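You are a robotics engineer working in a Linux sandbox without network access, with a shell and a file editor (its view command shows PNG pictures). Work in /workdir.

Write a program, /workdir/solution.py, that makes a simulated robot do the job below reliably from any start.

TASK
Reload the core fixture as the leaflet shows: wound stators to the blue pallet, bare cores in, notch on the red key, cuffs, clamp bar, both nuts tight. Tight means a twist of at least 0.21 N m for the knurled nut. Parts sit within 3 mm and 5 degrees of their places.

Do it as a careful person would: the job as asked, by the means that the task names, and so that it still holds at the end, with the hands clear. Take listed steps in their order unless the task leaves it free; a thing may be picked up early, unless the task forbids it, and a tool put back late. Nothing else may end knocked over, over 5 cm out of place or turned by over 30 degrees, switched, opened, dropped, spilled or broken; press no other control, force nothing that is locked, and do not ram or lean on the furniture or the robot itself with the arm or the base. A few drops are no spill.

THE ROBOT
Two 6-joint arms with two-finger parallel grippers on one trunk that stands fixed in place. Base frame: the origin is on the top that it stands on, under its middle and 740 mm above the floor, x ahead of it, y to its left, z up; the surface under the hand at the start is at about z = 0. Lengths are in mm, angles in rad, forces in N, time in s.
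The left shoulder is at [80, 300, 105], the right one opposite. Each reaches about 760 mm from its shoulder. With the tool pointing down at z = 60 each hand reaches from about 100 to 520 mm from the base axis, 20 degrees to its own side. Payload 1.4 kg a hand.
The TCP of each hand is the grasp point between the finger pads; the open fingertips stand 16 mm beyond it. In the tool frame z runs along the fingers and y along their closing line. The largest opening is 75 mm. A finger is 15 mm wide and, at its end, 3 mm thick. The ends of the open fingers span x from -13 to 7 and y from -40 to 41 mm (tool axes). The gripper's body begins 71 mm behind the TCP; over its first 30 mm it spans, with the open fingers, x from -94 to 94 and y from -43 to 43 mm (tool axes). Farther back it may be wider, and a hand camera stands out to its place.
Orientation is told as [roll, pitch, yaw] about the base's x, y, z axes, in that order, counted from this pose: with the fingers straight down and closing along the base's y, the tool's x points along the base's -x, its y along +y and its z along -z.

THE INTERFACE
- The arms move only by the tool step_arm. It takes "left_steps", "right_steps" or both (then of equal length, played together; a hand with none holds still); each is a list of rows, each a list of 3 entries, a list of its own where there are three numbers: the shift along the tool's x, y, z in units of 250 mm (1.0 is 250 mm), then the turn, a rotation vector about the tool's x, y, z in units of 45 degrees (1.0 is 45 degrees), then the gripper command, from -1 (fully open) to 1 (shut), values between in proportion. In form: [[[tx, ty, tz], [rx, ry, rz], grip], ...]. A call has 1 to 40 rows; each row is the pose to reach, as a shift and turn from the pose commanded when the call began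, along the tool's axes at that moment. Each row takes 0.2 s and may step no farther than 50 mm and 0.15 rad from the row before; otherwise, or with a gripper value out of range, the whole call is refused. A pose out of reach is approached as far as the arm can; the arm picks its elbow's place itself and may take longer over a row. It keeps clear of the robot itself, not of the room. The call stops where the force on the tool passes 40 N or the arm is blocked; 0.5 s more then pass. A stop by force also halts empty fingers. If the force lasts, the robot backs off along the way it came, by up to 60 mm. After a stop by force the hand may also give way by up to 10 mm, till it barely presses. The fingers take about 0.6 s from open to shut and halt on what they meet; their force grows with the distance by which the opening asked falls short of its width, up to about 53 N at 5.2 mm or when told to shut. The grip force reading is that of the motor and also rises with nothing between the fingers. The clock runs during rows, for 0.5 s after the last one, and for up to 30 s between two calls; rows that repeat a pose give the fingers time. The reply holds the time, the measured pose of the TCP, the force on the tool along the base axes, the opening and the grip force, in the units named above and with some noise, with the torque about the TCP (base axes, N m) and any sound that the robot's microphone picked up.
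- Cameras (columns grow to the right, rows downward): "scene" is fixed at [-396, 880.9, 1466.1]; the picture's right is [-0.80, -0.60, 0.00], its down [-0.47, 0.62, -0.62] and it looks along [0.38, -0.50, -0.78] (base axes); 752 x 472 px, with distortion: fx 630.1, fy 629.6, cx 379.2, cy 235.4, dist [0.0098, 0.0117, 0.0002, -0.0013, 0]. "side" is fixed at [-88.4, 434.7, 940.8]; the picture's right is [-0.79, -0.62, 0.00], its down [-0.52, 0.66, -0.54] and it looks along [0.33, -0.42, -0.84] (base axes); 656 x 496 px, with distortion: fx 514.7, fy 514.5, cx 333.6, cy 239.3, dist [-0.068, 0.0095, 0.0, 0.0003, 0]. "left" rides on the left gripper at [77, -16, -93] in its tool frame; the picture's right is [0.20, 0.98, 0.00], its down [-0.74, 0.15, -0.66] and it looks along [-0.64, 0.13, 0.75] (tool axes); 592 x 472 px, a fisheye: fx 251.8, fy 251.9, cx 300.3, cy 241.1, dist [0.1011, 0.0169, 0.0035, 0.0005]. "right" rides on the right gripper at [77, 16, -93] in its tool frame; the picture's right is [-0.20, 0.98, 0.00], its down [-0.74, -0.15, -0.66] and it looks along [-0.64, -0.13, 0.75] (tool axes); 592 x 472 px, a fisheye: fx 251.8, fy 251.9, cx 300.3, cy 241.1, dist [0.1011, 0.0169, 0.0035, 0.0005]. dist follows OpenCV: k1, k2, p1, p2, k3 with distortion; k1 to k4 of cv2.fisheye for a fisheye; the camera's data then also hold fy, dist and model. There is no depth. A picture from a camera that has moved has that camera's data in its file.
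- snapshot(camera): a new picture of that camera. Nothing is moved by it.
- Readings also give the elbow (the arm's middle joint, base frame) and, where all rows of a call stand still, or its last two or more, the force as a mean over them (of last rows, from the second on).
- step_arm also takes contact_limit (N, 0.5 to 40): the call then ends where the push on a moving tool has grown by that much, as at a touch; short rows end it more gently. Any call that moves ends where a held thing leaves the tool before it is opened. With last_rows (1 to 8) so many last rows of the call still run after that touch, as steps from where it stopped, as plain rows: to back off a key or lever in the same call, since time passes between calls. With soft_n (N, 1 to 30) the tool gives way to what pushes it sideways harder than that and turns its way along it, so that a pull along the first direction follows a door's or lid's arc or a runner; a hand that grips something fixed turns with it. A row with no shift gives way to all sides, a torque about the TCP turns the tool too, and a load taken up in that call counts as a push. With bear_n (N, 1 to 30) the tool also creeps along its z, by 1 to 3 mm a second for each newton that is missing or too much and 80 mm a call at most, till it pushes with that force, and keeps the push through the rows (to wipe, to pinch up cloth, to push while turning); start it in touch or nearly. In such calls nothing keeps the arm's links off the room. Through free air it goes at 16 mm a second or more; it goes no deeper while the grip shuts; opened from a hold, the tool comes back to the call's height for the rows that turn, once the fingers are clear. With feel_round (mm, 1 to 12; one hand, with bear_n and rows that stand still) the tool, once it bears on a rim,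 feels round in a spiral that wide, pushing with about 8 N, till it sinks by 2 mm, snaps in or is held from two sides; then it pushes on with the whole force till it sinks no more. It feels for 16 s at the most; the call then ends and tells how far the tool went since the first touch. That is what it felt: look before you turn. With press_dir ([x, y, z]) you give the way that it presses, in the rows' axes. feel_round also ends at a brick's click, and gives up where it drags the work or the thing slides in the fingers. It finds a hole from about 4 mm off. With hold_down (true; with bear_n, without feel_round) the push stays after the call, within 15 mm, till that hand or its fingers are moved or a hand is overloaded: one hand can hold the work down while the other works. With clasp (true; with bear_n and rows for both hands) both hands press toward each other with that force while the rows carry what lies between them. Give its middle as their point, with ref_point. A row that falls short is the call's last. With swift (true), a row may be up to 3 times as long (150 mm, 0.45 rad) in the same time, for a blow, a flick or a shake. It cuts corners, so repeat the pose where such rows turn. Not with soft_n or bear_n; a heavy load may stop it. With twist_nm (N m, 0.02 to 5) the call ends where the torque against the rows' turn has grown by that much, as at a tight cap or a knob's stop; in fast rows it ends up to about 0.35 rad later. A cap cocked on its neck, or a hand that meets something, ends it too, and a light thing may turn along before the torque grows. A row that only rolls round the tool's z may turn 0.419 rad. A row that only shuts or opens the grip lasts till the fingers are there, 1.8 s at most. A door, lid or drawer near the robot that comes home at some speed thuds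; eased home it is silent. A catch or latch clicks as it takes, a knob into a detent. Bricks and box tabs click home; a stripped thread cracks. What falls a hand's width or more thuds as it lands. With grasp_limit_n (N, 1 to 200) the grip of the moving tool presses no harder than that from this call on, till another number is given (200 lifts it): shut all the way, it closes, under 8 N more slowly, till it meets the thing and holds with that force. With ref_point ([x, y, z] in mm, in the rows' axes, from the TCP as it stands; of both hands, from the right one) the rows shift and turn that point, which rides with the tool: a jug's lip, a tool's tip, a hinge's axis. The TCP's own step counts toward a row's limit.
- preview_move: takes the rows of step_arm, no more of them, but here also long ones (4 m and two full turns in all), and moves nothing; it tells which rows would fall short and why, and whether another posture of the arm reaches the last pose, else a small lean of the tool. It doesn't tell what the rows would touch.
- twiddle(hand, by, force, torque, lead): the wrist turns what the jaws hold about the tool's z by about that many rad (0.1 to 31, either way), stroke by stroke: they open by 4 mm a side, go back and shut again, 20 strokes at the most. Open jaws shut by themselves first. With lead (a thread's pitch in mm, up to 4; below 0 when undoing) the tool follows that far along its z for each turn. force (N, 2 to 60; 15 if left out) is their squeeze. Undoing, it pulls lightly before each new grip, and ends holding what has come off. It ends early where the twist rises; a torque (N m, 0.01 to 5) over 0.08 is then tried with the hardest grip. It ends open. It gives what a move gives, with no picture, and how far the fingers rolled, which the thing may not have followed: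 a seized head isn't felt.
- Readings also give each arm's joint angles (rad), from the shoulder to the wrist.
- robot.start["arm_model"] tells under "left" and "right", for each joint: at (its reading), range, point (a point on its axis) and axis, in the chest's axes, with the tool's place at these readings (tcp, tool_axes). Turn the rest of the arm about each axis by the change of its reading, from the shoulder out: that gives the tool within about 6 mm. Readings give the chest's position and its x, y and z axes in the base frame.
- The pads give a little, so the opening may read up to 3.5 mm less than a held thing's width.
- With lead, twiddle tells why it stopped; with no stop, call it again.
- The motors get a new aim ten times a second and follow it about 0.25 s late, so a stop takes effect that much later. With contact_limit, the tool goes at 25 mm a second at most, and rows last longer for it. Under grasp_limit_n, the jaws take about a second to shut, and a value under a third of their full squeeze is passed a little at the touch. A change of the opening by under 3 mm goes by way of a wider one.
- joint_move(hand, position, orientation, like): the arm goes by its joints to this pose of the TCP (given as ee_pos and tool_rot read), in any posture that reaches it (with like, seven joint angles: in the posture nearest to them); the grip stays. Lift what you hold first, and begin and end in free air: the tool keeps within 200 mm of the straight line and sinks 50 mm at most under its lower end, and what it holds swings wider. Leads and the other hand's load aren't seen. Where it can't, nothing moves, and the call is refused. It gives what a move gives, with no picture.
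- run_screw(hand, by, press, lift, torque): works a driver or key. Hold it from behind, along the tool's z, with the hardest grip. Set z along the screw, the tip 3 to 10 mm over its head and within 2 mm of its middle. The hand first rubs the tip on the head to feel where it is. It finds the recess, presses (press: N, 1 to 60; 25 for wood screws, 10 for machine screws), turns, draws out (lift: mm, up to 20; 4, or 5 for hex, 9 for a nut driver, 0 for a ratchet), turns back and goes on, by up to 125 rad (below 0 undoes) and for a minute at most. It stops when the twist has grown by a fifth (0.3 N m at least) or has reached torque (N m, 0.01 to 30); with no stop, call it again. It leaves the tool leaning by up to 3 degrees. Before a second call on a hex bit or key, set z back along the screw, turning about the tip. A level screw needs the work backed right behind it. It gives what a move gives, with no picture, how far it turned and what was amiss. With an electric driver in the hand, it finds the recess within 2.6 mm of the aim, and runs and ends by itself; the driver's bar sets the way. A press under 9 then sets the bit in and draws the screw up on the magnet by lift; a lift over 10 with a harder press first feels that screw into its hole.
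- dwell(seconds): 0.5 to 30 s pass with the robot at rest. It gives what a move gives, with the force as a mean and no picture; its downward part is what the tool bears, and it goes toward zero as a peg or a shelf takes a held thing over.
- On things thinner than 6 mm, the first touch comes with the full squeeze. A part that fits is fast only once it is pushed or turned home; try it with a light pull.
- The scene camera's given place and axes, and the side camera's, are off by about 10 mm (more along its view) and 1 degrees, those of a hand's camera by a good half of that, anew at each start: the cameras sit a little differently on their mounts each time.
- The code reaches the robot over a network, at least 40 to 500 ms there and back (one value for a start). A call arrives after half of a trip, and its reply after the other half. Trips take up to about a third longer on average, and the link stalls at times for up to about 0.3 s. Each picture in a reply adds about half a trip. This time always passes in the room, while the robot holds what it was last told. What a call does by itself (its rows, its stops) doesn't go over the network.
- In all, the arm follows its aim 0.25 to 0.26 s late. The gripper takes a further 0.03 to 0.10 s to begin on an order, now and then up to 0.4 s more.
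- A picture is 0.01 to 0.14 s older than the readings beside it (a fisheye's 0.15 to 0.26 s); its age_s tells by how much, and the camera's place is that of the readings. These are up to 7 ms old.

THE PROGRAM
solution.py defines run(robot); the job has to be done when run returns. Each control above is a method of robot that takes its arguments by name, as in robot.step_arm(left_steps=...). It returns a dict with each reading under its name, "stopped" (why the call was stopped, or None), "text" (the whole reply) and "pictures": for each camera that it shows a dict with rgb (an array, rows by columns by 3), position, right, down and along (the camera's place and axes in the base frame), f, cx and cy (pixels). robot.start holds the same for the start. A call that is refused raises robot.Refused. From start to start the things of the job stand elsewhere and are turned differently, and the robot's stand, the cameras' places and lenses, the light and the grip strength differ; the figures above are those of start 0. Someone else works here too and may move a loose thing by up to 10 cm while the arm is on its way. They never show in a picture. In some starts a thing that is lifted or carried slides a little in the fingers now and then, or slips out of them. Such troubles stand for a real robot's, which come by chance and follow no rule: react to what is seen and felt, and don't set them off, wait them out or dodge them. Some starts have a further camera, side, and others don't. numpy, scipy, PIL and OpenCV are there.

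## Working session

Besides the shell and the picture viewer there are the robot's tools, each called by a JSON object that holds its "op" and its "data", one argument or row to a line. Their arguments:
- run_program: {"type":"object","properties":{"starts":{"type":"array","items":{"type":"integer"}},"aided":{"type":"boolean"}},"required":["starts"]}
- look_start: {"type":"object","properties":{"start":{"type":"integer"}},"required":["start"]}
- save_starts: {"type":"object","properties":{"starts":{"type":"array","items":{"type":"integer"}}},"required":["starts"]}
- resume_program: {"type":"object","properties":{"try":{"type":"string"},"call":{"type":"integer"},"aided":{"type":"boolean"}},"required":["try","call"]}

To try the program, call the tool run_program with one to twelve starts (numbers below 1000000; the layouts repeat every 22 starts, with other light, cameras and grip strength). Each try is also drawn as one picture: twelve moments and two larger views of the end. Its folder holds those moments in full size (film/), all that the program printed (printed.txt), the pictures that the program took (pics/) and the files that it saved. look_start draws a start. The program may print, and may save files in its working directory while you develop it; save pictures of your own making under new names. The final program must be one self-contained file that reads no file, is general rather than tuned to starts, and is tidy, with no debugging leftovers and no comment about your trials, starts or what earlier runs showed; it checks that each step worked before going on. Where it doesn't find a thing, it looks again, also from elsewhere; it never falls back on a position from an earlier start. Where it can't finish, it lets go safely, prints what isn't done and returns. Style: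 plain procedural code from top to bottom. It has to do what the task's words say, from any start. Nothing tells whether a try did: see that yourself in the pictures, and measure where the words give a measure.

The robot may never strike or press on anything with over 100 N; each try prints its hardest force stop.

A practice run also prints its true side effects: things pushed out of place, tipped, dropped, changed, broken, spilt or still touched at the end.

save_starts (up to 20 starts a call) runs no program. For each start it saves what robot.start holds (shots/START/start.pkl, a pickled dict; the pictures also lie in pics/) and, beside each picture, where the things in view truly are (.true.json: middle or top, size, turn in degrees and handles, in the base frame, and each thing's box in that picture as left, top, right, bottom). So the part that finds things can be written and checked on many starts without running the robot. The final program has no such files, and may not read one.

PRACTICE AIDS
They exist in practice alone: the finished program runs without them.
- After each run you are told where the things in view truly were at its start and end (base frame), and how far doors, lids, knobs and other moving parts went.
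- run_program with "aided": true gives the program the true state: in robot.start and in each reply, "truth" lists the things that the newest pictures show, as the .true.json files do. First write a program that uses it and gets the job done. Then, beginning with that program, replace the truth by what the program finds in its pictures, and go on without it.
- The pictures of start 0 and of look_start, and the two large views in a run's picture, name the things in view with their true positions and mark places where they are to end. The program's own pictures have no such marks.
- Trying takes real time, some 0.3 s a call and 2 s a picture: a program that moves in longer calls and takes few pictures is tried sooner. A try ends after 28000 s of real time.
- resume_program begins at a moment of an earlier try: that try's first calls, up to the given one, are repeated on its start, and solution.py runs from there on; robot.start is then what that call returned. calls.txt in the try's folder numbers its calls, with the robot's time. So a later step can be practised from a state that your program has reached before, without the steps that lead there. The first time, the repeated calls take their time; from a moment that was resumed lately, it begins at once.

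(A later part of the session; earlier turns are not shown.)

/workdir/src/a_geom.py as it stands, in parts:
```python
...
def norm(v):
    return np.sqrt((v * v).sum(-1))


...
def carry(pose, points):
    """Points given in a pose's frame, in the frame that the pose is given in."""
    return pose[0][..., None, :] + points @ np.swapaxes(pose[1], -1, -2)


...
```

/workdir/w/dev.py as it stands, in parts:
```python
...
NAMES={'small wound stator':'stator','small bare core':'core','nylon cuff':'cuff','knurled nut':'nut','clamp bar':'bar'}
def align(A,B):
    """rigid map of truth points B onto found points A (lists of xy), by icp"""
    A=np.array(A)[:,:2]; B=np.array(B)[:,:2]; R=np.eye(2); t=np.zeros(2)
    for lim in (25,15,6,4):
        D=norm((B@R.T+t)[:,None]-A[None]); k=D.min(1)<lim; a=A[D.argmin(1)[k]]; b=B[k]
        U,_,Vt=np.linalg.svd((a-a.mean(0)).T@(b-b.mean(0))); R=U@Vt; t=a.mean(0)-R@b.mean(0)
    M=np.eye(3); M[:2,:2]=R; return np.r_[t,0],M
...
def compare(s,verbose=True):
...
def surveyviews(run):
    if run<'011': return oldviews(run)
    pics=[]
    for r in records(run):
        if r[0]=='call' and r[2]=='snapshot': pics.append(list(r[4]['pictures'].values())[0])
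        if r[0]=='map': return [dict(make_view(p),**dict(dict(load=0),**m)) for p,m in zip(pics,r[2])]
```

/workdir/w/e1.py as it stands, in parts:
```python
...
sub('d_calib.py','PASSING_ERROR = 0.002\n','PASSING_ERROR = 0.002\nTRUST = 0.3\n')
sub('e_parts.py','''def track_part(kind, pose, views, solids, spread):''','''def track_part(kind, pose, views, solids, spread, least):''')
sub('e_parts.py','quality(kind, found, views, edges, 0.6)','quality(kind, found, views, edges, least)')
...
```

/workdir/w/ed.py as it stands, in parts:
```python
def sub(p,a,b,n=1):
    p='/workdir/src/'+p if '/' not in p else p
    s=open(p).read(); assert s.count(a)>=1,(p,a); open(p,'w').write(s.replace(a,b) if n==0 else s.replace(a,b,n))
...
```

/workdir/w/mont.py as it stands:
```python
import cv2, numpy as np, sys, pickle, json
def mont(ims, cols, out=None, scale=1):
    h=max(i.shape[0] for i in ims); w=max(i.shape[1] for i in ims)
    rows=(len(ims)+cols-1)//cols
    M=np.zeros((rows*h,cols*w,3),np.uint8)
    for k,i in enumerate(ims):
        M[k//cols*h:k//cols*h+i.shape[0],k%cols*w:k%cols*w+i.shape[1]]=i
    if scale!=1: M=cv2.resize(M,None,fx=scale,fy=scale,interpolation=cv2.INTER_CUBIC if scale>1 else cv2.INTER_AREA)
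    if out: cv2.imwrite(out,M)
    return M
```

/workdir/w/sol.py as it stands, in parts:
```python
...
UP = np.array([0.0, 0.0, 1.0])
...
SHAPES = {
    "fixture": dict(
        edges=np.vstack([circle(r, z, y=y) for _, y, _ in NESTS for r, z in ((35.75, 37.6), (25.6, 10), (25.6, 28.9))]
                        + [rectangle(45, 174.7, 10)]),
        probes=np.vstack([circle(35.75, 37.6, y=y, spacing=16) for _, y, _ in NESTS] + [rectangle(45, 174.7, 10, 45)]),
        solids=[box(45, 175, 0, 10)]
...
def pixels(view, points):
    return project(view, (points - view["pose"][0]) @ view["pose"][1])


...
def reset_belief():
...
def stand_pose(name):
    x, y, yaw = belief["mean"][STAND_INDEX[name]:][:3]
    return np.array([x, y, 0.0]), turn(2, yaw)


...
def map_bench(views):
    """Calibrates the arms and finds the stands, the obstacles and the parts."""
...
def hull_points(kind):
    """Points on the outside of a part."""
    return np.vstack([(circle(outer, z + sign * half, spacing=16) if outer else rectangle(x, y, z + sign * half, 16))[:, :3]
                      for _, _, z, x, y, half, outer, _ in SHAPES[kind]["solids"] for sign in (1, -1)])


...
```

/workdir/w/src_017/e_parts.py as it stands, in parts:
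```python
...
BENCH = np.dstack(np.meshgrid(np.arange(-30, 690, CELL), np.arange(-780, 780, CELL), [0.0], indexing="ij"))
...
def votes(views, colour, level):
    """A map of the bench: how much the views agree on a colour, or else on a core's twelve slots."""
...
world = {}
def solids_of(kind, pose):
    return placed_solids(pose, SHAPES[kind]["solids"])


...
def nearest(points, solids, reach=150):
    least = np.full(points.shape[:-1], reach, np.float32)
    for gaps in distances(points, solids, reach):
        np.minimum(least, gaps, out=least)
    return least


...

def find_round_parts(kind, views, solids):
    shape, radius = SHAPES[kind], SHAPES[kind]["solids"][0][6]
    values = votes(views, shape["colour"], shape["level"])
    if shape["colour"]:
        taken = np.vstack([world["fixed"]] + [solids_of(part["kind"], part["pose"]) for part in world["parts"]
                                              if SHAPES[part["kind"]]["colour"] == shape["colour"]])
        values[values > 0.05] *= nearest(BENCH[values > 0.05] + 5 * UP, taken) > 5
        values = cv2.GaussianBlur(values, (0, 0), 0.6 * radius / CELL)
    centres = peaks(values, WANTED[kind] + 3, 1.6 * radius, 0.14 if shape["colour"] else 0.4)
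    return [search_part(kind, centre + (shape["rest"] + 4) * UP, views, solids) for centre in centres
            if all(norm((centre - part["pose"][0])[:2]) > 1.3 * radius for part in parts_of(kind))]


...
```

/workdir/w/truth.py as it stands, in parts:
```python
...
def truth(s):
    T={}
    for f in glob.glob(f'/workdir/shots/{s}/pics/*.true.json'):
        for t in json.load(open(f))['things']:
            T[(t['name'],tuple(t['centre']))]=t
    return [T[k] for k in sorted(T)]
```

```bash
cd /workdir/w; cat wrap.py devsol.py dev.py odd.sh tr.sh t14.py build.py ed.py
```

```text
"""dev wrapper: logs calls, views and states of sol.py"""
import pickle, time, traceback, copy, numpy as np, cv2
np.set_printoptions(precision=1,suppress=True,linewidth=200)
cv2.setNumThreads(1)
class Log:
    def __init__(s,robot,sol,n0=0):
        s.robot,s.sol,s.n=robot,sol,n0; s.start=robot.start; s.Refused=robot.Refused; s.f=open('log.pk','wb'); s.t=open('trace.txt','w'); s.t0=time.time(); s.depth=0; s.cap=n0+560; s.truth=s.last=None
    def put(s,*a): pickle.dump(a,s.f); s.f.flush()
    def say(s,*a): print('[%d]'%s.n,*a,file=s.t,flush=True)
    def __getattr__(s,name):
        def call(**k):
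            if s.n>=s.cap: raise RuntimeError('call cap')
            try: r=getattr(s.robot,name)(**k)
            except s.Refused as e: s.say('REFUSED',name,e); s.put('refused',s.n,name,k,str(e)); raise
            s.n+=1; d={a:b for a,b in r.items() if a not in('pictures','truth')}
            if name=='snapshot': d['pictures']={c:dict(p,rgb=np.array(p['rgb'])) for c,p in r['pictures'].items()}
            s.last=s.last if name=='snapshot' else r; s.truth=r.get('truth'); d['truth']=s.truth and [t for t in s.truth if any(w in str(t.get('name')) for w in ('core','stator','cuff','knurled','clamp','pallet'))]
            s.put('call',s.n,name,k,d)
            if r.get('stopped'): s.say('STOPPED',name,r['stopped'])
            extra=[l for l in r['text'].split('\n') if l and not l.startswith(('left','right','clock','chest')) and name!='snapshot']
            if extra: s.say(name,' | '.join(extra)[:400])
            return r
        return call
def instrument(L):
    S=L.sol
    def state(room=False): return dict(belief=S.belief,arms=S.arms,world={k:v for k,v in S.world.items() if room or k!='room'})
    def hook(name,after=None,before=None):
        f=getattr(S,name)
        def g(*a,**k):
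            b=before(*a,**k) if before else None
            r=f(*a,**k)
            if after: after(r,b,*a,**k)
            return r
        setattr(S,name,g)
    def P(p): return '%s t%.0f y%.0f'%(p[0],np.degrees(S.tilt_of(p)),np.degrees(S.heading_of(p)))
    L.tracks=[]
    NAMES=dict(stator='small wound stator',core='small bare core',cuff='nylon cuff',bar='clamp bar',nut='knurled nut')
    def T(kind,at):
        c=[t for t in L.truth or [] if t['name']==NAMES[kind]]
        if not c: return ''
        t=min(c,key=lambda t:np.linalg.norm((np.array(t['centre'])-at)*[1,1,.3])); return 'T%s y%d t%d'%(np.array(t['centre']).astype(int),t['yaw'],t['tilt'])
    def rel(hand):
        a=S.arms[hand]; g=L.plan; now=S.compose(S.tool_pose(hand),a['hold']); goal=g['goal']
        if g['seat']: goal=(S.seat_pose(g['seat'])[0],goal[1])
        return '%s r%s'%(now[0]-goal[0],np.degrees(S.to_vector(now[1]@goal[1].T)).round().astype(int))
    def a_cmd(r,b,robot,hand,aims,*a,**k):
        arm=S.arms[hand]; L.put('cmd',L.n,hand,b,aims,arm['joints'],arm['way'],arm['part'] and arm['part']['kind'],r is not None)
        L.reply=r
    hook('command',a_cmd,lambda robot,hand,*a,**k:(S.arms[hand]['aim'],S.arms[hand]['joints']))
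    def a_look(v,b,robot,hand): L.view=v; L.put('look',L.n,hand,{k:v[k] for k in('hand','joints','way','width','load','pose','tool','fit')},state())
    hook('look',a_look)
    def a_map(r,b,views):
        L.put('map',L.n,[{k:v[k] for k in('hand','joints','way','width','load')} for v in views],state(True))
        L.say('map',r,'%.0fs'%(time.time()-L.t0),'; '.join('%s%s%.2f'%(p['kind'],p['pose'][0].round(),p['score']) for p in S.world.get('parts',[])))
    hook('map_bench',a_map)
    hook('choose_move',None,lambda kind:L.put('state',L.n,kind,state()))
    def a_plan(r,b,part,*a,**k): L.plan=r; L.say('plan',part['kind'],P(part['pose']),r.get('hand'),'c%.0f'%r['cost'],'seat',r.get('seat'),'th%.1f'%np.arccos(-r['hold'][1][2,2].clip(-1,1)) if 'hold' in r else '','' if r.get('seat',1) else P(r['goal']))
    hook('plan_part',a_plan)
    def a_find(r,b,part,view,*a,**k):
        L.put('fit',L.n,part['kind'],part['pose'],part['score'],False); L.say(' find',r,'s%.2f'%part['score'],'d',part['pose'][0]-b[0],'r',np.degrees(S.to_vector(part['pose'][1]@b[1].T)),'t%.0f'%np.degrees(S.tilt_of(part['pose'])),'loc%s'%np.round(view['fit']),T(part['kind'],part['pose'][0]))
    hook('find_again',a_find,lambda part,*a,**k:part['pose'])
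    def a_hold(r,b,robot,hand,*a,**k):
        arm=S.arms[hand]; h=arm['hold']; n=L.plan['hold']; L.put('fit',L.n,arm['part']['kind'],h,arm['part']['score'],True)
        L.say(' hold','s%.2f'%arm['part']['score'],'d',h[0]-n[0],'r',np.degrees(S.to_vector(h[1]@n[1].T)),'loc%s'%np.round(L.view['fit']),'now',rel(hand))
    hook('measure_hold',a_hold)
    def b_open(robot,hand,o):
        if o==0 and not S.arms[hand]['part']:
            g=L.plan; now=S.compose(S.invert(S.tool_pose(hand)),g['part']['pose']); L.say(' shut at',now[0]-g['hold'][0])
    hook('set_opening',lambda r,b,robot,hand,o:L.say(' width %.1f'%r) if o==0 and not S.arms[hand]['part'] else 0,b_open)
    hook('pick',lambda r,b,*a:0 if r else L.say('PICK FAILED'))
    def a_wob(r,b,robot,hand,*a): L.say('  wobble',bool(r),rel(hand),'F',L.reply and np.array(L.reply[hand+'_contact_force']),'w%.1f'%S.arms[hand]['width'])
    hook('wobble',a_wob)
    hook('track_part',lambda r,b,*a,**k:L.tracks.append(r))
    def b_seat(part,view): L.tracks.clear(); return part['pose']
    def a_seat(r,b,part,view):
        pose,sc=L.tracks[0]; d=S.difference(pose,b); L.put('fit',L.n,part['kind'],pose,sc,False)
        L.say('SEATED' if r else 'NOT SEATED',part['kind'],'s%.2f'%sc,d[:3],np.degrees(d[3:]),'loc%s'%np.round(view['fit']),T(part['kind'],b[0]))
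    hook('is_seated',a_seat,b_seat)
    def a_turn(r,b,robot,hand,seat,hold,heights,headings,*a):
        if len(headings)>1 and headings[0]>headings[-1] or len(headings)==1: L.say('   turn',bool(r),'h%.1f'%np.min(heights),'by%.1f'%(headings[0]-headings[-1]),S.compose(S.tool_pose(hand),hold)[0]-S.seat_pose(seat)[0],'Tz%.2f'%L.last[hand+'_wrist_torque'][2],'w%.1f'%S.arms[hand]['width'],T('nut',S.seat_pose(seat)[0]))
    hook('turn_nut',a_turn)
    hook('start_nut',lambda r,*a:L.say(' start_nut',r))
    def a_disc(r,b,kind,views):
        if len(views)==1:
            new=S.parts_of(kind)[b:]; L.say(' discover',kind,['%s s%.2f'%(P(p['pose']),p['score']) for p in new])
            for p in new: L.put('fit',L.n,kind,p['pose'],p['score'],False)
    hook('discover',a_disc,lambda kind,views:len(S.parts_of(kind)))
    hook('lead_marks',lambda r,*a:L.say(' leads %.2f'%r))
    for name in ('search_near','search_bench','make_room','set_down','spare_goal'): hook(name,None,lambda *a,name=name:L.say(name.upper()))
    hook('bring',lambda r,*a:r or L.say('BRING FAILED'))
    hook('tighten',lambda r,*a:L.say(' tighten',r))
def records(run):
    f=open(f'/workdir/runs/{run}/log.pk','rb')
    while True:
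        try: yield pickle.load(f)
        except EOFError: return
def restore(S,run,n):
    room=None
    for r in records(run):
        if r[0]=='map': room=r[3]['world']['room']
        if r[0] in('state','look') and r[1]==n: st=r[-1]
    S.prepare_shapes(); S.belief.update(st['belief']); S.arms.update(st['arms']); S.world.update(st['world'])
    if room is not None: S.world['room']=room
def guarded(robot,sol,work,n0=0):
    L=Log(robot,sol,n0); instrument(L)
    try: work(L)
    except Exception: L.say(traceback.format_exc()); print('EXC',traceback.format_exc()[-300:])
    L.put('state',L.n,'end',dict(belief=sol.belief,arms=sol.arms,world={k:v for k,v in sol.world.items() if k!='room'})); L.say('end %.0fs real %.0fs cpu'%(time.time()-L.t0,time.process_time()))
import os, sys, shutil
os.environ['OPENBLAS_NUM_THREADS']='1'
sys.path.insert(0,'/workdir/w')
import sol, wrap
def run(robot):
    shutil.copy('/workdir/w/sol.py','sol_used.txt')
    wrap.guarded(robot,sol,sol.run)
import build, pickle, time, sys
import numpy as np, cv2
import sol
from sol import *
from mont import mont
from truth import truth
cv2.setNumThreads(1)
np.set_printoptions(precision=2,suppress=True,linewidth=170)
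def oldviews(run):
    L=pickle.load(open(f'/workdir/runs/{run}/log.pkl','rb')); o=[]
    for d in L:
        if d['kind']=='snap' and d['h'] in SIDE:
            h=d['h']; v=make_view(d['pictures'][h]); q=np.delete(np.array(d[h+'_joint angles']),2)
            v.update(hand=h,load=0,joints=q,way=np.clip((chain_angles(h,d['cmd'][h])-q)/0.004,-1,1),width=d[h+'_gripper_width']); o.append(v)
    return o
def canvas(v,s=2,mask=False):
    im=v['rgb'][...,::-1].copy()
    if mask: im[v['clear']==0]=im[v['clear']==0]//2+np.array([0,0,90],np.uint8)
    return cv2.resize(im,None,fx=s,fy=s,interpolation=cv2.INTER_CUBIC)
def dots(im,uv,s=2,col=(0,255,0),r=14):
    for x,y in uv:
        if abs(x)<2000 and abs(y)<2000: cv2.circle(im,(int(((x+.5)*s-.5)*16),int(((y+.5)*s-.5)*16)),r,col,-1,cv2.LINE_AA,4)
    return im
def drawstands(v,s=2,mask=False):
    im=canvas(v,s,mask)
    for n in belief['stands']:
        P,T=placed_edges(stand_pose(n),SHAPES[n]['edges']); k=~hidden(P,v['pose'][0],placed_solids(stand_pose(n),SHAPES[n]['solids'])); dots(im,pixels(v,P[k]),s)
    return im
def rzmap(V,poses,r0,r1,z0,z1,st=0.25,n=24,dmax=260,S=14,free=False):
    r,z=np.meshgrid(np.arange(r0,r1,st),np.arange(z1,z0,-st)); A=np.zeros(r.shape); N=np.zeros(r.shape)
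    for v,pose in (zip(V,poses) if free else [(v,p) for v in V for p in poses]):
        if norm(v['pose'][0]-pose[0])>dmax: continue
        for a in np.arange(n)*2*np.pi/n:
            e=pose[1]@[np.cos(a),np.sin(a),0]; P=pose[0]+r[...,None]*e+z[...,None]*pose[1][:,2]; c=P[len(P)//2,P.shape[1]//2]
            u=pixels(v,P); ok=sample(v['clear'],u)
            if not ok.any(): continue
            t=pixels(v,c+cross(pose[1][:,2],e))-pixels(v,c); E=sample(v['edge'],u)/64
            s=np.maximum(2*E@across(t)-norm(E),0); A+=s/(s+8)*ok; N+=ok
    A/=N+1; A=(A-A.min())/(A.max()-A.min()+1e-9)
    im=cv2.applyColorMap((cv2.resize(A,None,fx=S*st,fy=S*st,interpolation=cv2.INTER_CUBIC).clip(0,1)*255).astype(np.uint8),cv2.COLORMAP_TURBO)
    for zz in range(int(np.ceil(z0/2))*2,int(z1),2):
        y=int((z1-zz+st/2)*S); cv2.putText(im,str(zz),(0,y+4),0,0.4,(255,255,255),1)
        for rr in range(int(np.ceil(r0/2))*2,int(r1),2): cv2.circle(im,(int((rr-r0+st/2)*S),y),1,(255,255,255),-1)
    for rr in range(int(np.ceil(r0/2))*2,int(r1),2): cv2.putText(im,str(rr),(int((rr-r0+st/2)*S)-7,10),0,0.4,(255,255,255),1)
    return im
def fitxy(V,edges,c,yaw=0,free=(0,1),sched=(6,5,4,3,2,1.5,1,1),dmax=330):
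    pose=(np.array(c,float),turn(2,yaw)); free=list(free)
    for reach in sched:
        H=np.eye(6)*1e-3;b=np.zeros(6);n=g=0
        for v in V:
            if norm(v['pose'][0]-pose[0])>dmax: continue
            a,p,s,h=match_edges(v,*placed_edges(pose,edges),pose[0],reach); H+=a;b+=p;n+=s;g+=h
        x=np.zeros(6); x[free]=np.linalg.solve(H[np.ix_(free,free)],b[free]); pose=nudge(pose,x)
    return pose,g/max(n,1)
def cal005(run):
    V=oldviews(run); reset_belief()
    for h in HANDS:
        own=[v for v in V if v['hand']==h]; fit_mount(h,[v for v in own if v['width']>70])
        for v in own: mask_gripper(v,mount_pose(h))
        hits=[localise(v,search=12000,keep=False) for v in own[:5]]; localise(own[int(np.argmax(hits))],search=12000)
        for v in own: localise(v,search=1000)
    return [v for v in V if localise(v)]
def bundle(sets,model,g0,sched=(3,3,2,2,1.5,1.5,1,1,1),vs=(1.5,0.005),anchor=True,dmax=330):
    """sets: list of dict(V, pose, F, free); model(g)->(edges, solids). Fits g, poses, views."""
    names=list(g0); g=np.array([g0[k] for k in names],float); G0=g.copy(); n=len(g)
    for reach in sched:
        E,S=model(dict(zip(names,g))); dE=[(model(dict(zip(names,g+e*1e-3)))[0][:,:3]-E[:,:3])/1e-3 for e in np.eye(n)]; dE=np.array(dE)
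        N=n+6*len(sets); H=np.eye(N)*0.02; b=np.zeros(N); b[:n]=0.02*(G0-g); keep=[]; hit=np.zeros(len(E)); cnt=np.zeros(len(E))
        for i,s in enumerate(sets):
            pose=s['pose']; idx=np.r_[np.arange(n),n+6*i+np.arange(6)]
            for j in range(6):
                if j not in s['free']: H[n+6*i+j,n+6*i+j]+=1e12
            for v in s['V']:
                if norm(v['pose'][0]-pose[0])>dmax: continue
                v.setdefault('dv',np.zeros(6)); P,T=placed_edges(pose,E); cover=placed_solids(pose,S)
                k=(sample(v['clear'],pixels(v,P))>0)&~hidden(P,v['pose'][0],cover)
                if k.sum()<10: continue
                P,T=P[k],T[k]; u=pixels(v,P); slope=(pixels(v,P[:,None]+.25*np.eye(3))-u[:,None])*4; al=(slope*T[...,None]).sum(1); nr=unit(al[:,::-1]*[1,-1])
                st=np.arange(-int(5*reach)-1,int(5*reach)+2)*.5; e=sample(v['edge'],u[:,None]+st[:,None]*nr[:,None])/64; sg=np.maximum(2*(e*across(al)[:,None]).sum(-1)-norm(e),0)
                a,c,d=sg[:,:-2],sg[:,1:-1],sg[:,2:]; me=(c>=a)*(c>d)*c/(c+5)*np.exp(-.5*(st[1:-1]/reach)**2); be=np.arange(len(P)),me.argmax(1); a,c,d=a[be],c[be],d[be]
                tr=(me[be]>0)*c**2/(c**2+9); off=np.where(tr>0,st[1:-1][be[1]]+.25*(a-d)/np.minimum(a-2*c+d,-1e-6),0); w=tr/(1+(2*off/reach)**2)/reach**2
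                hit[k]+=tr*np.exp(-off**2/2); cnt[k]+=1
                gain=(slope*nr[:,None]).sum(-1); Jo=np.hstack([gain,cross(P-pose[0],gain)]); Jg=((dE[:,k]@pose[1].T)*gain).sum(-1).T; J=np.hstack([Jg,Jo]); Jc=-Jo
                pr=np.diag(1/np.array([vs[0]]*3+[vs[1]]*3)**2); Hc=(Jc.T*w)@Jc+pr; bc=(Jc.T*w)@off-pr@v['dv']
                if anchor and s.get('F') is not None:
                    Pf,Tf=placed_edges(s['F'],SHAPES['fixture']['edges']); kf=~hidden(Pf,v['pose'][0],placed_solids(s['F'],SHAPES['fixture']['solids'])); a1,b1,_,_=match_edges(v,Pf[kf],Tf[kf],pose[0],min(reach,1.5)); Hc=Hc+a1; bc=bc-b1
                C=(Jc.T*w)@J; H[np.ix_(idx,idx)]+=(J.T*w)@J-C.T@np.linalg.solve(Hc,C); b[idx]+=(J.T*w)@off-C.T@np.linalg.solve(Hc,bc); keep.append((v,Hc,bc,C,idx,pose[0]))
        x=np.linalg.solve(H,b); g=g+x[:n]
        for i,s in enumerate(sets): s['pose']=nudge(s['pose'],x[n+6*i:n+6*i+6])
        for v,Hc,bc,C,idx,c in keep:
            d=np.linalg.solve(Hc,bc-C@x[idx]); v['dv']=v['dv']+d; v['pose']=nudge(v['pose'],lever(v['pose'][0]-c)@d)
    sd=np.sqrt(np.diag(np.linalg.inv(H)))[:n]
    print(' '.join('%s=%.2f(%.2f)'%(k,a,b_) for k,a,b_ in zip(names,g,sd)),'hit %.2f'%(hit.sum()/cnt.sum()))
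    return dict(zip(names,g)),hit,cnt
def circ(r,z,x=0,y=0,n=48):
    a=np.arange(n)*2*np.pi/n; return np.stack([x+r*np.cos(a),y+r*np.sin(a),z+0*a,-np.sin(a),np.cos(a),0*a],1)
def seg(a,b,n):
    a,b=np.array(a,float),np.array(b,float); t=(np.arange(n)+.5)[:,None]/n; return np.hstack([a+(b-a)*t,np.tile(unit(b-a),(n,1))])
def rect(a,b,z,n=24,m=24): return np.vstack([seg([a,b,z],[-a,b,z],n),seg([-a,b,z],[-a,-b,z],m),seg([-a,-b,z],[a,-b,z],n),seg([a,-b,z],[a,b,z],m)])
def survey_views(run):
    V=oldviews(run); assert calibrate(V)
    for v in V: localise(v)
    for h in HANDS:
        own=[v for v in V if v['hand']==h]; bench=np.median([np.median(chroma(v['rgb'])[v['clear']>0][::9],0) for v in own],0)
        for v in own: add_colours(v,bench)
    return V
NAMES={'small wound stator':'stator','small bare core':'core','nylon cuff':'cuff','knurled nut':'nut','clamp bar':'bar'}
def align(A,B):
    """rigid map of truth points B onto found points A (lists of xy), by icp"""
    A=np.array(A)[:,:2]; B=np.array(B)[:,:2]; R=np.eye(2); t=np.zeros(2)
    for lim in (25,15,6,4):
        D=norm((B@R.T+t)[:,None]-A[None]); k=D.min(1)<lim; a=A[D.argmin(1)[k]]; b=B[k]
        U,_,Vt=np.linalg.svd((a-a.mean(0)).T@(b-b.mean(0))); R=U@Vt; t=a.mean(0)-R@b.mean(0)
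    M=np.eye(3); M[:2,:2]=R; return np.r_[t,0],M
def drawpart(im,v,kind,pose,s=2,col=(0,255,0)):
    sh=SHAPES[kind]; eye=v['pose'][0]
    if 'rings' in sh: P,_=placed_edges(facing(pose,eye)[0],outline(sh,2.5,sh['walls'][0][0]/max(norm(cross(eye-pose[0],pose[1][:,2])),40)))
    else: P,_=placed_edges(pose,sh.get('edges',sh['probes']))
    return dots(im,pixels(v,P[~hidden(P,eye,placed_solids(pose,sh['solids']))]),s,col,r=11)
prepare_shapes()
def compare(s,verbose=True):
    T=[t for t in truth(s%22) if t['name'] in NAMES]; P=world['parts']; M=align([p['pose'][0] for p in P],[t['centre'] for t in T]); out=[]; used=set()
    for t in T:
        c=carry(M,np.array([t['centre']]))[0]; k=NAMES[t['name']]; c[2]-=16*(k=='bar'); C=[p for p in P if p['kind']==k and norm(p['pose'][0]-c)<20]
        if not C: out.append('MISS %s %s'%(k,t['centre'])); continue
        p=C[0]; used.add(id(p)); e=p['pose'][0]-c; dt=np.degrees(tilt_of(p['pose']))-t['tilt']; dy=0
        if k=='core': dy=(np.degrees(heading_of(p['pose'])-heading_of(M))-t['yaw']-90+180)%360-180
        if norm(e)>3 or abs(dt)>6 or abs(dy)>3 or p['score']<.45: out.append('%s s%.2f e%s dt%d dy%d'%(k,p['score'],e.round().astype(int).tolist(),dt,dy))
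    out+=['FALSE %s %s %.2f'%(p['kind'],p['pose'][0].round(),p['score']) for p in P if id(p) not in used]
    return '; '.join(out)
def plan_picture(scale=1):
    im=np.zeros(BENCH.shape[:2]+(3,),np.uint8); im[...]=np.clip(world['room'],0,60)[...,None]*2; im[world['room']==0]=(0,0,255)
    im[nearest(BENCH+6*UP,all_solids())<2]=(0,160,0); im[nearest(BENCH+17*UP,all_solids())<0]=(0,255,255)
    return np.ascontiguousarray(im[::-1,::-1])
from wrap import records
def runviews(run,want=None):
    """views of a logged run by call number, with state and fits"""
    pics={}; V={}
    for r in records(run):
        if r[0]=='call' and r[2]=='snapshot' and (want is None or r[1] in want): pics[r[1]]=list(r[4]['pictures'].values())[0]
        if r[0]=='map': room=r[3]['world'].get('room')
        if r[0]=='look' and r[1] in pics:
            v=make_view(pics.pop(r[1])); v.update(r[3],state=r[4],fits=[],n=r[1]); belief.update(r[4]['belief']); aim_view(v); v['mount']=mount_pose(v['hand']); mask_gripper(v,v['mount']); add_colours(v,r[4]['world'][v['hand']]); V[r[1]]=v
        if r[0]=='fit' and r[1] in V: V[r[1]]['fits'].append(r[2:])
    return V
def use(v): belief.update(v['state']['belief']); world.update(v['state']['world']); arms.update(v['state']['arms'])
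def shot(v,s=3,half=100,over=True,stands=True,at=None,gain=1):
    use(v); im=drawstands(v,s) if over and stands else canvas(v,s); c=np.array([296,236.])
    for kind,pose,score,held in v['fits']:
        if held: pose=compose(v['tool'],pose)
        c=pixels(v,pose[0])
        if over: drawpart(im,v,kind,pose,s,(255,0,255))
    if at is not None: c=pixels(v,at)
    x,y=np.clip(c,half,[592-half,472-half]).astype(int); im=im[(y-half)*s:(y+half)*s,(x-half)*s:(x+half)*s].copy()
    if gain!=1: im=(255*(im/255.)**(1/gain)).astype(np.uint8)
    cv2.putText(im,str(v['n']),(5,20),0,.7,(0,255,255),2); return im
def surveyviews(run):
    if run<'011': return oldviews(run)
    pics=[]
    for r in records(run):
        if r[0]=='call' and r[2]=='snapshot': pics.append(list(r[4]['pictures'].values())[0])
        if r[0]=='map': return [dict(make_view(p),**dict(dict(load=0),**m)) for p,m in zip(pics,r[2])]
#!/bin/bash
# unusual events of a run
for d in /workdir/runs/$1*; do echo "== $(basename $d) $(tail -1 $d/trace.txt)"; grep -E "STOPPED|FAILED|NOT SEATED|SEARCH|MAKE_ROOM|SPARE|False|REFUSED|Error|discover|leads" $d/trace.txt | sed 's/; the commanded pose is now the measured one//; s/step_arm stopped in //' | cut -c1-${2:-150}; done
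#!/bin/bash
# trace lines of run $1 between calls $2 and $3
awk -v a=$2 -v b=$3 '{n=substr($1,2)+0} n>=a && n<=b' /workdir/runs/$1/trace.txt | sed 's/; the commanded pose is now the measured one//; s/  */ /g' | cut -c1-${4:-190}
from dev import *
N=[int(a) for a in sys.argv[2:]]; V=runviews(sys.argv[1],N)
mont([shot(V[n],3,90,o,gain=1.3) for o in (False,True) for n in N],len(N),'a.png')
import glob,sys
src=''.join(open(f).read() for f in sorted(glob.glob('/workdir/src/[a-z]_*.py')))
open('/workdir/w/sol.py','w').write(src.rstrip()+'\n')
def sub(p,a,b,n=1):
    p='/workdir/src/'+p if '/' not in p else p
    s=open(p).read(); assert s.count(a)>=1,(p,a); open(p,'w').write(s.replace(a,b) if n==0 else s.replace(a,b,n))
def between(p,a,b,new):
    p='/workdir/src/'+p if '/' not in p else p
    s=open(p).read(); i=s.index(a); j=s.index(b,i) if b else len(s); open(p,'w').write(s[:i]+new+s[j:])
```

```bash
cd /workdir/w; python - <<'EOF'
from ed import *
sub('e_parts.py','''def find_round_parts(kind, views, solids):
    shape, radius = SHAPES[kind], SHAPES[kind]["solids"][0][6]
    values = votes(views, shape["colour"], shape["level"])
    if shape["colour"]:
        taken = np.vstack([world["fixed"]] + [solids_of(part["kind"], part["pose"]) for part in world["parts"]
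                                              if SHAPES[part["kind"]]["colour"] == shape["colour"]])
        values[values > 0.05] *= nearest(BENCH[values > 0.05] + 5 * UP, taken) > 5
''','''def masked(view, parts):
    """A view in which these parts count as not in clear sight."""
    clear = view["clear"].copy()
    for part in parts:
        corners = pixels(view, carry(part["pose"], 1.1 * hull_points(part["kind"])))
        cv2.fillConvexPoly(clear, cv2.convexHull(corners.astype(np.int32)), 0)
    return dict(view, clear=clear)


def find_round_parts(kind, views, solids):
    shape, radius = SHAPES[kind], SHAPES[kind]["solids"][0][6]
    alike = [part for part in world["parts"] if SHAPES[part["kind"]]["colour"] == shape["colour"]]
    values = votes([masked(view, alike) for view in views], shape["colour"], shape["level"])
    if shape["colour"]:
        values[values > 0.05] *= nearest(BENCH[values > 0.05] + 5 * UP, world["fixed"]) > 5
''')
EOF
cat t24.py; ls ../runs; python build.py; time python t24.py 007_start112 007_start115 017_start228 017_start227 017_start223
```

```text
from dev import *
f=sol.find_round_parts; cand={}
def g(kind,*a):
    r=f(kind,*a); cand[kind]=r; return r
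sol.find_round_parts=g
for run in sys.argv[1:] or ['007_start%d'%s for s in (112,115,117,118,124,125,126,129)]+['012_start0','012_start21']:
    s=int(run.split('start')[1]); V=surveyviews(run)[:16]; reset_belief(); t0=time.time(); ok=map_bench(V)
    print(s,ok,'%.1fs'%(time.time()-t0),compare(s),flush=True)
    T=[t for t in truth(s%22) if t['name'] in NAMES]; M=align([p['pose'][0] for p in world['parts']],[t['centre'] for t in T]); o=''
    for k,r in cand.items():
        C=carry(M,np.array([t['centre'] for t in T if NAMES[t['name']]==k],float)); r=[(sc-doubt(p[0]),norm(C-p[0]).min()<32,p[0]) for p,sc in r if p]
        fp=max([(a,tuple(c.round().astype(int).tolist())) for a,b,c in r if not b]+[(0,0)]); o+=' %s true %.2f false %.2f %s|'%(k,min([a for a,b,c in r if b]+[9]),fp[0],fp[1] if fp[0]>.25 else '')
    print('    ',o)
    if ok: pickle.dump((belief,world),open(f'map{s}.pkl','wb'))
003_start0
004_start15
005_start0
005_start1
005_start12
006_start0
006_start2
006_start3
006_start4
007_start112
007_start115
007_start117
007_start118
007_start124
007_start125
007_start126
007_start129
008_start0
008_start22
009_start0
009_start22
010_start0
010_start22
011_start0
011_start21
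012_start0
012_start21
013_start0
013_start1
013_start22
014_start0
015_start100
015_start101
015_start110
015_start131
015_start134
016_start110
017_start220
017_start221
017_start222
017_start223
017_start224
017_start225
017_start226
017_start227
017_start228
017_start229
018_start0
019_start0
019_start1
112 True 26.6s MISS stator [337.0, -2.0, 28.0]
      stator true 0.23 false 0.00 | core true 0.51 false 0.00 | cuff true 0.13 false 0.02 | nut true 0.72 false 0.00 |
115 True 23.1s 
      stator true 0.24 false 0.00 | core true 0.58 false 0.00 | cuff true 0.12 false 0.04 | nut true 0.72 false 0.10 |
228 True 25.7s MISS nut [358.0, 155.0, 12.0]; MISS cuff [320.0, -44.0, 9.0]
      stator true 0.19 false 0.00 | core true 0.54 false 0.00 | cuff true 0.11 false 0.03 | nut true 0.26 false 0.11 |
227 True 26.3s MISS stator [444.0, -577.0, 28.0]
      stator true 0.15 false 0.00 | core true 0.58 false 0.00 | cuff true 0.74 false 0.12 | nut true 0.73 false 0.00 |
223 True 24.5s MISS cuff [325.0, 55.0, 9.0]
      stator true 0.50 false 0.00 | core true 0.60 false 0.00 | cuff true 0.18 false 0.10 | nut true 0.76 false 0.00 |
real	2m13.199s
user	2m15.406s
sys	0m0.699s
```

```bash
cd /workdir/w; for s in 222 223 228 220 226; do grep " map " ../runs/017_start$s/trace.txt | cut -c1-700; done; ./odd.sh 017 130 | head -120
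```

```text
[40] map True 200s stator[326.  -3.  27.]0.58; stator[ 344. -212.   25.]0.55; stator[235. -38.  42.]0.53; stator[168. 147.  32.]0.49; core[ 149. -123.   12.]0.66; core[274. 158.  16.]0.60; core[431. 174.  14.]0.52; core[148. 353.  11.]0.49; cuff[ 322. -157.    9.]0.84; cuff[336. -76.   8.]0.79; cuff[363.  77.   9.]0.73; cuff[ 560. -307.    8.]0.71; bar[416. -76.  -0.]0.81; nut[ 112. -204.    9.]0.76; nut[ 445. -451.    9.]0.74
[40] map True 205s stator[318.  53.  43.]0.64; stator[ 407. -289.   33.]0.61; stator[289. 269.  27.]0.60; stator[ 436. -414.   25.]0.50; core[162.   2.  11.]0.73; core[ 44. 118.  12.]0.68; core[397. 283.  13.]0.63; core[422. 189.  13.]0.60; cuff[ 314. -101.    9.]0.81; cuff[ 173. -265.    9.]0.74; cuff[ 450. -305.   13.]0.71; bar[443. -64.   1.]0.92; nut[346. -21.  10.]0.80; nut[ 357. -167.    9.]0.77
[40] map True 213s stator[149. 197.  26.]0.56; stator[312. 165.  35.]0.55; stator[307. -41.  42.]0.51; stator[235. 164.  43.]0.51; core[277. 346.  15.]0.66; core[176. 327.  12.]0.60; core[423. 253.  11.]0.55; core[130. 459.  12.]0.54; cuff[324. 230.   8.]0.80; cuff[368.  48.   9.]0.76; cuff[164. -13.   8.]0.70; bar[466.   7.   1.]0.89; nut[ 427. -205.    9.]0.71; nut[348. 157.  13.]0.32
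[40] map True 205s stator[ 156. -112.   24.]0.67; stator[ 333. -257.   30.]0.61; stator[ 341. -142.   26.]0.58; stator[ 459. -346.   26.]0.54; core[ 84. 127.  13.]0.65; core[273. 209.  15.]0.62; core[175. 341.  12.]0.55; core[460. 252.  11.]0.52; cuff[ 336. -201.    9.]0.82; cuff[141. -11.   7.]0.80; cuff[315.  53.   9.]0.75; cuff[323. -26.   8.]0.74; bar[421. -86.   0.]0.85; nut[ 181. -290.   10.]0.74; nut[ 504. -356.    9.]0.63
[40] map True 221s stator[166.   0.  25.]0.66; stator[298. -20.  38.]0.63; stator[ 427. -286.   26.]0.55; stator[ 314. -111.   28.]0.54; core[80. 91. 12.]0.64; core[241. 391.  13.]0.59; core[399. 218.  12.]0.54; core[412. 322.  12.]0.51; cuff[ 354. -176.    9.]0.83; cuff[ 269. -439.    8.]0.79; cuff[343. 104.   8.]0.78; cuff[315.  10.  11.]0.54; bar[468. -25.  -0.]0.74; nut[ 146. -115.    9.]0.79; nut[ 615. -222.   10.]0.67
== 017_start220 [366] end 1553s real 108s cpu
== 017_start221 [445] end 1834s real 118s cpu
[200] PICK FAILED
[202]  find False s0.03 d [0. 0. 0.] r [0. 0. 0.] t0 loc[9. 7. 0.] T[525  98   9] y-38 t0
[202] SEARCH_NEAR
[202]  discover cuff ['[328.6 -41.2   8.7] t0 y-148 s0.84', '[523.5  84.8   8.5] t0 y-69 s0.75']
[237] SPARE_GOAL
== 017_start222 [451] end 1827s real 130s cpu
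[78] STOPPED row 13 (right hand): the held thing left the tool
[78] BRING FAILED
[80] SEARCH_NEAR
[83]  discover stator ['[353.2  49.3  24.3] t0 y106 s0.54']
[102]  find False s0.26 d [0. 0. 0.] r [0. 0. 0.] t91 loc[375. 241.   0.] T[379  -4  28] y-173 t90
[105]  find False s0.17 d [0. 0. 0.] r [0. 0. 0.] t91 loc[233. 157.   0.] T[379  -4  28] y-173 t90
[108]  find False s0.18 d [0. 0. 0.] r [0. 0. 0.] t91 loc[347. 195.   0.] T[379  -4  28] y-173 t90
[108] SEARCH_NEAR
[108]  discover stator ['[367.6  -4.4  27.4] t87 y-88 s0.41']
[111]  leads 0.10
[114]  leads 0.31
[384] STOPPED row 7 (right hand): the held thing left the tool
[386] PICK FAILED
== 017_start223 [404] end 1756s real 119s cpu
[125] PICK FAILED
[163]  find False s0.04 d [0. 0. 0.] r [0. 0. 0.] t0 loc[159. 107.   0.] T[104  71  13] y54 t0
[163] SEARCH_NEAR
[163]  discover core ['[167.6  21.7  12.6] t37 y-175 s0.43']
[166]  find False s0.04 d [0. 0. 0.] r [0. 0. 0.] t37 loc[162. 108.   2.] T[104  71  13] y54 t0
[166] SEARCH_NEAR
[166]  discover core ['[96.3 72.8 12.4] t0 y144 s0.67']
[229] SEARCH_BENCH
[231]  discover cuff []
[233]  discover cuff ['[ 189.5 -126.7    8.8] t0 y-133 s0.52']
[236]  find False s0.21 d [0. 0. 0.] r [0. 0. 0.] t0 loc[288. 233.   3.] T[ 245 -122   58] y-20 t0
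[236] SEARCH_NEAR
[236]  discover cuff ['[ 221.  -236.2   15.2] t31 y23 s0.73']
[239]  find False s0.15 d [0. 0. 0.] r [0. 0. 0.] t31 loc[269. 147.   1.] T[ 245 -206   58] y-18 t0
[239] SEARCH_NEAR
[239]  discover cuff ['[434.3  38.1  11. ] t22 y-2 s0.48']
[242]  find False s0.11 d [0. 0. 0.] r [0. 0. 0.] t22 loc[0. 0. 0.] T[325  55   9] y-85 t0
[242] SEARCH_NEAR
[242]  discover cuff ['[319.8  58.2   9.3] t0 y-8 s0.83']
== 017_start224 [420] end 1764s real 124s cpu
[150] PICK FAILED
[157] PICK FAILED
[157] MAKE_ROOM
[160] REFUSED joint_move it found no way there; nothing moved
[161] REFUSED joint_move it found no way there; nothing moved
[162] REFUSED joint_move it found no way there; nothing moved
[170] PICK FAILED
[182]   wobble False [-0.6 -1.9 29. ] r[0 1 0] F [ 0.6 -1.6 -0.2] w55.6
[347] STOPPED row 7 (right hand): the held thing left the tool
[349] PICK FAILED
== 017_start225 [393] end 1769s real 125s cpu
[105]  find False s0.03 d [0. 0. 0.] r [0. 0. 0.] t0 loc[0. 0. 0.] T[452 376  13] y162 t0
[105] SEARCH_NEAR
[105]  discover core ['[455.8 373.3  11.1] t0 y-110 s0.69']
== 017_start226 [391] end 1819s real 120s cpu
[206]  find False s0.02 d [0. 0. 0.] r [0. 0. 0.] t0 loc[212. 144.   2.] T[ 405 -200    9] y-31 t0
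[206] SEARCH_NEAR
[206]  discover cuff ['[204.3 134.2  13.2] t4 y72 s0.52']
[208]  find False s0.16 d [0. 0. 0.] r [0. 0. 0.] t4 loc[106.  87.   2.] T[245  96  58] y-159 t0
[208] SEARCH_NEAR
[208]  discover cuff ['[213.6  -8.2   8.1] t58 y123 s0.30']
[215]  find False s0.00 d [0. 0. 0.] r [0. 0. 0.] t41 loc[245. 129.   0.] T[246  12  58] y172 t0
[215] SEARCH_NEAR
[215]  discover cuff ['[ 409.4 -188.2    9. ] t0 y118 s0.78']
== 017_start227 [80] end 196s real 5s cpu
[40] map False 107s 
[80] map False 196s 
== 017_start228 [463] end 2034s real 141s cpu
[75] PICK FAILED
[130]  find False s0.14 d [0. 0. 0.] r [0. 0. 0.] t0 loc[150. 107.   0.] T[174 381  13] y-83 t0
[130] SEARCH_NEAR
[130]  discover core ['[160.  382.6  11.4] t0 y8 s0.59']
[225] SEARCH_BENCH
[227]  discover cuff []
[230]  discover cuff ['[312.4 -41.1   8.8] t0 y51 s0.63']
[350]  start_nut False
[359]  start_nut False
[367]  start_nut False
[375]  start_nut False
[376] SPARE_GOAL
== 017_start229 [429] end 1777s real 132s cpu
[102] PICK FAILED
[160] PICK FAILED
[160] MAKE_ROOM
[166] PICK FAILED
[168] REFUSED joint_move it found no way there; nothing moved
[173] PICK FAILED
[173] SEARCH_NEAR
[176]  discover core ['[191.3 299.2  14.2] t0 y-129 s0.57']
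[183] PICK FAILED
[190] PICK FAILED
[190] MAKE_ROOM
[293]   wobble False [-2.7  2.1 12.1] r[ -1   1 152] F None w26.8
```

```bash
cd /workdir/w; cat truth.py; python - <<'EOF'
from truth import truth
import numpy as np
names={}
for s in range(22):
    T=truth(s)
    fy=[t for t in T if 'fixture' in t['name']]
    f=fy[0]['centre'] if fy and 'centre' in fy[0] else None
    far=[(t['name'],[int(v) for v in t['centre']]) for t in T if 'centre' in t and abs(t['centre'][1]-f[1])>400]
    print(s,f,far)
EOF
```

```text
import json,glob
def truth(s):
    T={}
    for f in glob.glob(f'/workdir/shots/{s}/pics/*.true.json'):
        for t in json.load(open(f))['things']:
            T[(t['name'],tuple(t['centre']))]=t
    return [T[k] for k in sorted(T)]Traceback (most recent call last):
  File "<stdin>", line 8, in <module>
TypeError: 'NoneType' object is not subscriptable
```

View /workdir/start0/pics/000_scene.png

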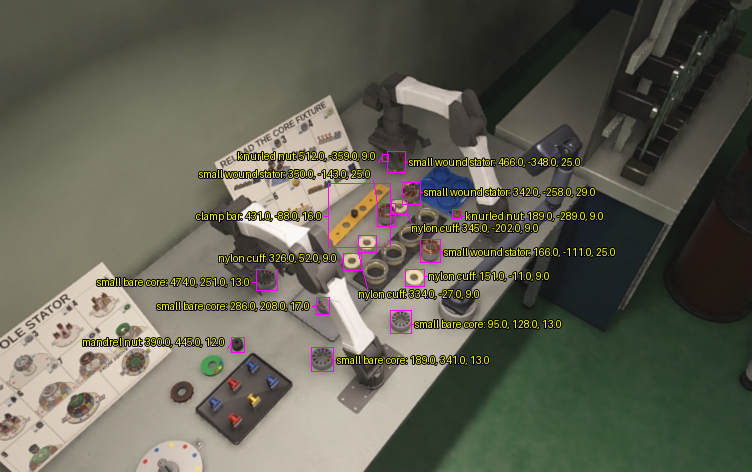

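```bash
cd /workdir/w; python - <<'EOF'
from truth import truth
import numpy as np
for s in range(22):
    T=truth(s)
    far=[(t['name'].replace('small ',''),[int(v) for v in t['centre']]) for t in T if 'centre' in t and abs(t['centre'][1])>400]
    print(s,far)
EOF
```

```text
0 [('mandrel nut', [390, 445, 12])]
1 [('mandrel nut', [390, 445, 12])]
2 [('knurled nut', [459, -449, 9]), ('mandrel nut', [390, 445, 12])]
3 [('wound stator', [438, -417, 25])]
4 [('knurled nut', [379, -445, 9]), ('mandrel nut', [390, 445, 12])]
5 [('bare core', [280, 466, 13]), ('bare core', [425, 434, 13]), ('wound stator', [163, 426, 25])]
6 [('nylon cuff', [258, -445, 9])]
7 [('knurled nut', [434, -502, 9]), ('wound stator', [444, -577, 28])]
8 [('bare core', [145, 459, 13])]
9 [('bare core', [89, 468, 13])]
10 [('knurled nut', [424, -428, 9]), ('wound stator', [379, -464, 29])]
11 [('grey core tray', [312, 449, 7]), ('bare core', [256, 432, 17]), ('bare core', [354, 472, 17]), ('wound stator', [188, 514, 25])]
12 []
13 [('knurled nut', [443, -439, 9])]
14 [('knurled nut', [509, -461, 9]), ('wound stator', [486, -493, 33])]
15 [('bare core', [331, 519, 13])]
16 [('bare core', [255, 468, 13])]
17 [('bare core', [197, 441, 13]), ('bare core', [291, 462, 13])]
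18 [('mandrel nut', [390, 445, 12]), ('nylon cuff', [377, -441, 9])]
19 [('bare core', [98, 492, 13]), ('bare core', [203, 572, 13]), ('bare core', [498, 435, 13])]
20 [('mandrel nut', [390, 445, 12])]
21 [('knurled nut', [416, -417, 9]), ('wound stator', [402, -496, 25])]
```

```bash
cd /workdir/w; cat > t49.py <<'EOF'
from dev import *
f=sol.find_round_parts; cand={}
def g(kind,*a):
    r=f(kind,*a); cand[kind]=r; return r
sol.find_round_parts=g
for run in sys.argv[1:]:
    s=int(run.split('start')[1]); V=surveyviews(run)[:16]; reset_belief(); t0=time.time(); ok=map_bench(V)
    T=[t for t in truth(s%22) if t['name'] in NAMES]; M=align([p['pose'][0] for p in world['parts']],[t['centre'] for t in T]); o=''
    fy=stand_pose('fixture')[0][1]
    for k,r in cand.items():
        C=carry(M,np.array([t['centre'] for t in T if NAMES[t['name']]==k],float))
        for p,sc in r:
            if p and sc>0.22 and (norm(C-p[0]).min()>32 or abs(p[0][1]-fy)>450): o+=' %s %s%s %.2f|'%('TRUE' if norm(C-p[0]).min()<32 else 'false',k,p[0].round().astype(int).tolist(),sc)
    print(s,'fy %.0f'%fy,compare(s),'\n    ',o,flush=True)
EOF
(python t49.py 017_start22{0,1,2,3,4} 015_start{100,101} 007_start{112,115,117} > o1.txt 2>&1 &  python t49.py 017_start22{5,6,7,8,9} 015_start{110,131,134} 007_start{118,124,125,126,129} > o2.txt 2>&1; wait); cat o1.txt o2.txt
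```

```text
220 fy -79  
      false nut[217, 534, 26] 0.25|
221 fy -88 MISS cuff [333.0, -33.0, 9.0]; core s0.56 e[1, 1, -4] dt0 dy0 
      false core[239, 457, 9] 0.24|
222 fy -80  
      false core[270, 775, 11] 0.28|
223 fy -77 MISS cuff [325.0, 55.0, 9.0] 
     
224 fy -80  
      false nut[226, 534, 26] 0.27|
100 fy -80 stator s0.44 e[0, -1, 2] dt0 dy0 
      false core[220, 725, 11] 0.27|
101 fy -82 core s0.60 e[-1, 1, -4] dt0 dy0 
      false nut[246, 533, 24] 0.24|
112 fy -81 MISS stator [337.0, -2.0, 28.0] 
      false core[101, -682, 14] 0.32| false nut[229, 534, 29] 0.23| false nut[206, 550, 9] 0.25|
115 fy 14  
      false core[297, 762, 20] 0.35| false nut[251, 635, 8] 0.45|
117 fy -186 stator s0.39 e[1, 0, 3] dt-3 dy0 
      false core[314, 766, 18] 0.42|
225 fy 13  
      false nut[257, 634, 7] 0.47|
226 fy -25 cuff s0.54 e[-1, 0, 0] dt-9 dy0; stator s0.54 e[2, 0, -3] dt0 dy0 
     
227 fy -187 MISS stator [444.0, -577.0, 28.0] 
      false core[256, 750, 25] 0.22| false nut[247, 428, 29] 0.26|
228 fy 122 MISS nut [358.0, 155.0, 12.0]; MISS cuff [320.0, -44.0, 9.0] 
      false nut[213, 752, 7] 0.46|
229 fy 68 core s0.45 e[1, 0, -1] dt0 dy0 
      false core[187, 699, 11] 0.43| false core[264, 759, 14] 0.39| false core[201, 614, 12] 0.26| false cuff[541, 733, 7] 0.24| false nut[202, 692, 7] 0.49|
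110 fy -79  
     
131 fy -182 stator s0.38 e[0, -1, 0] dt0 dy0 
     
134 fy -80 stator s0.41 e[0, 0, 1] dt0 dy0 
     
118 fy 122 nut s0.38 e[1, -2, 1] dt43 dy0; MISS cuff [320.0, -44.0, 9.0] 
      false stator[214, 774, 26] 0.30| false core[216, 781, 15] 0.25| false nut[213, 752, 7] 0.45|
124 fy -176  
      false core[196, 780, 24] 0.38| false nut[215, 442, 37] 0.25|
125 fy 69 nut s0.38 e[2, 0, 5] dt58 dy0 
      false core[243, 747, 10] 0.31| false nut[245, 693, 7] 0.50|
126 fy 28 MISS nut [377.0, -345.0, 9.0] 
     
129 fy 117  
      false stator[225, 767, 24] 0.31| TRUE core[193, 570, 12] 0.73| false core[223, 735, 12] 0.22| false nut[225, 760, 8] 0.40| false nut[220, 762, 7] 0.66|
```

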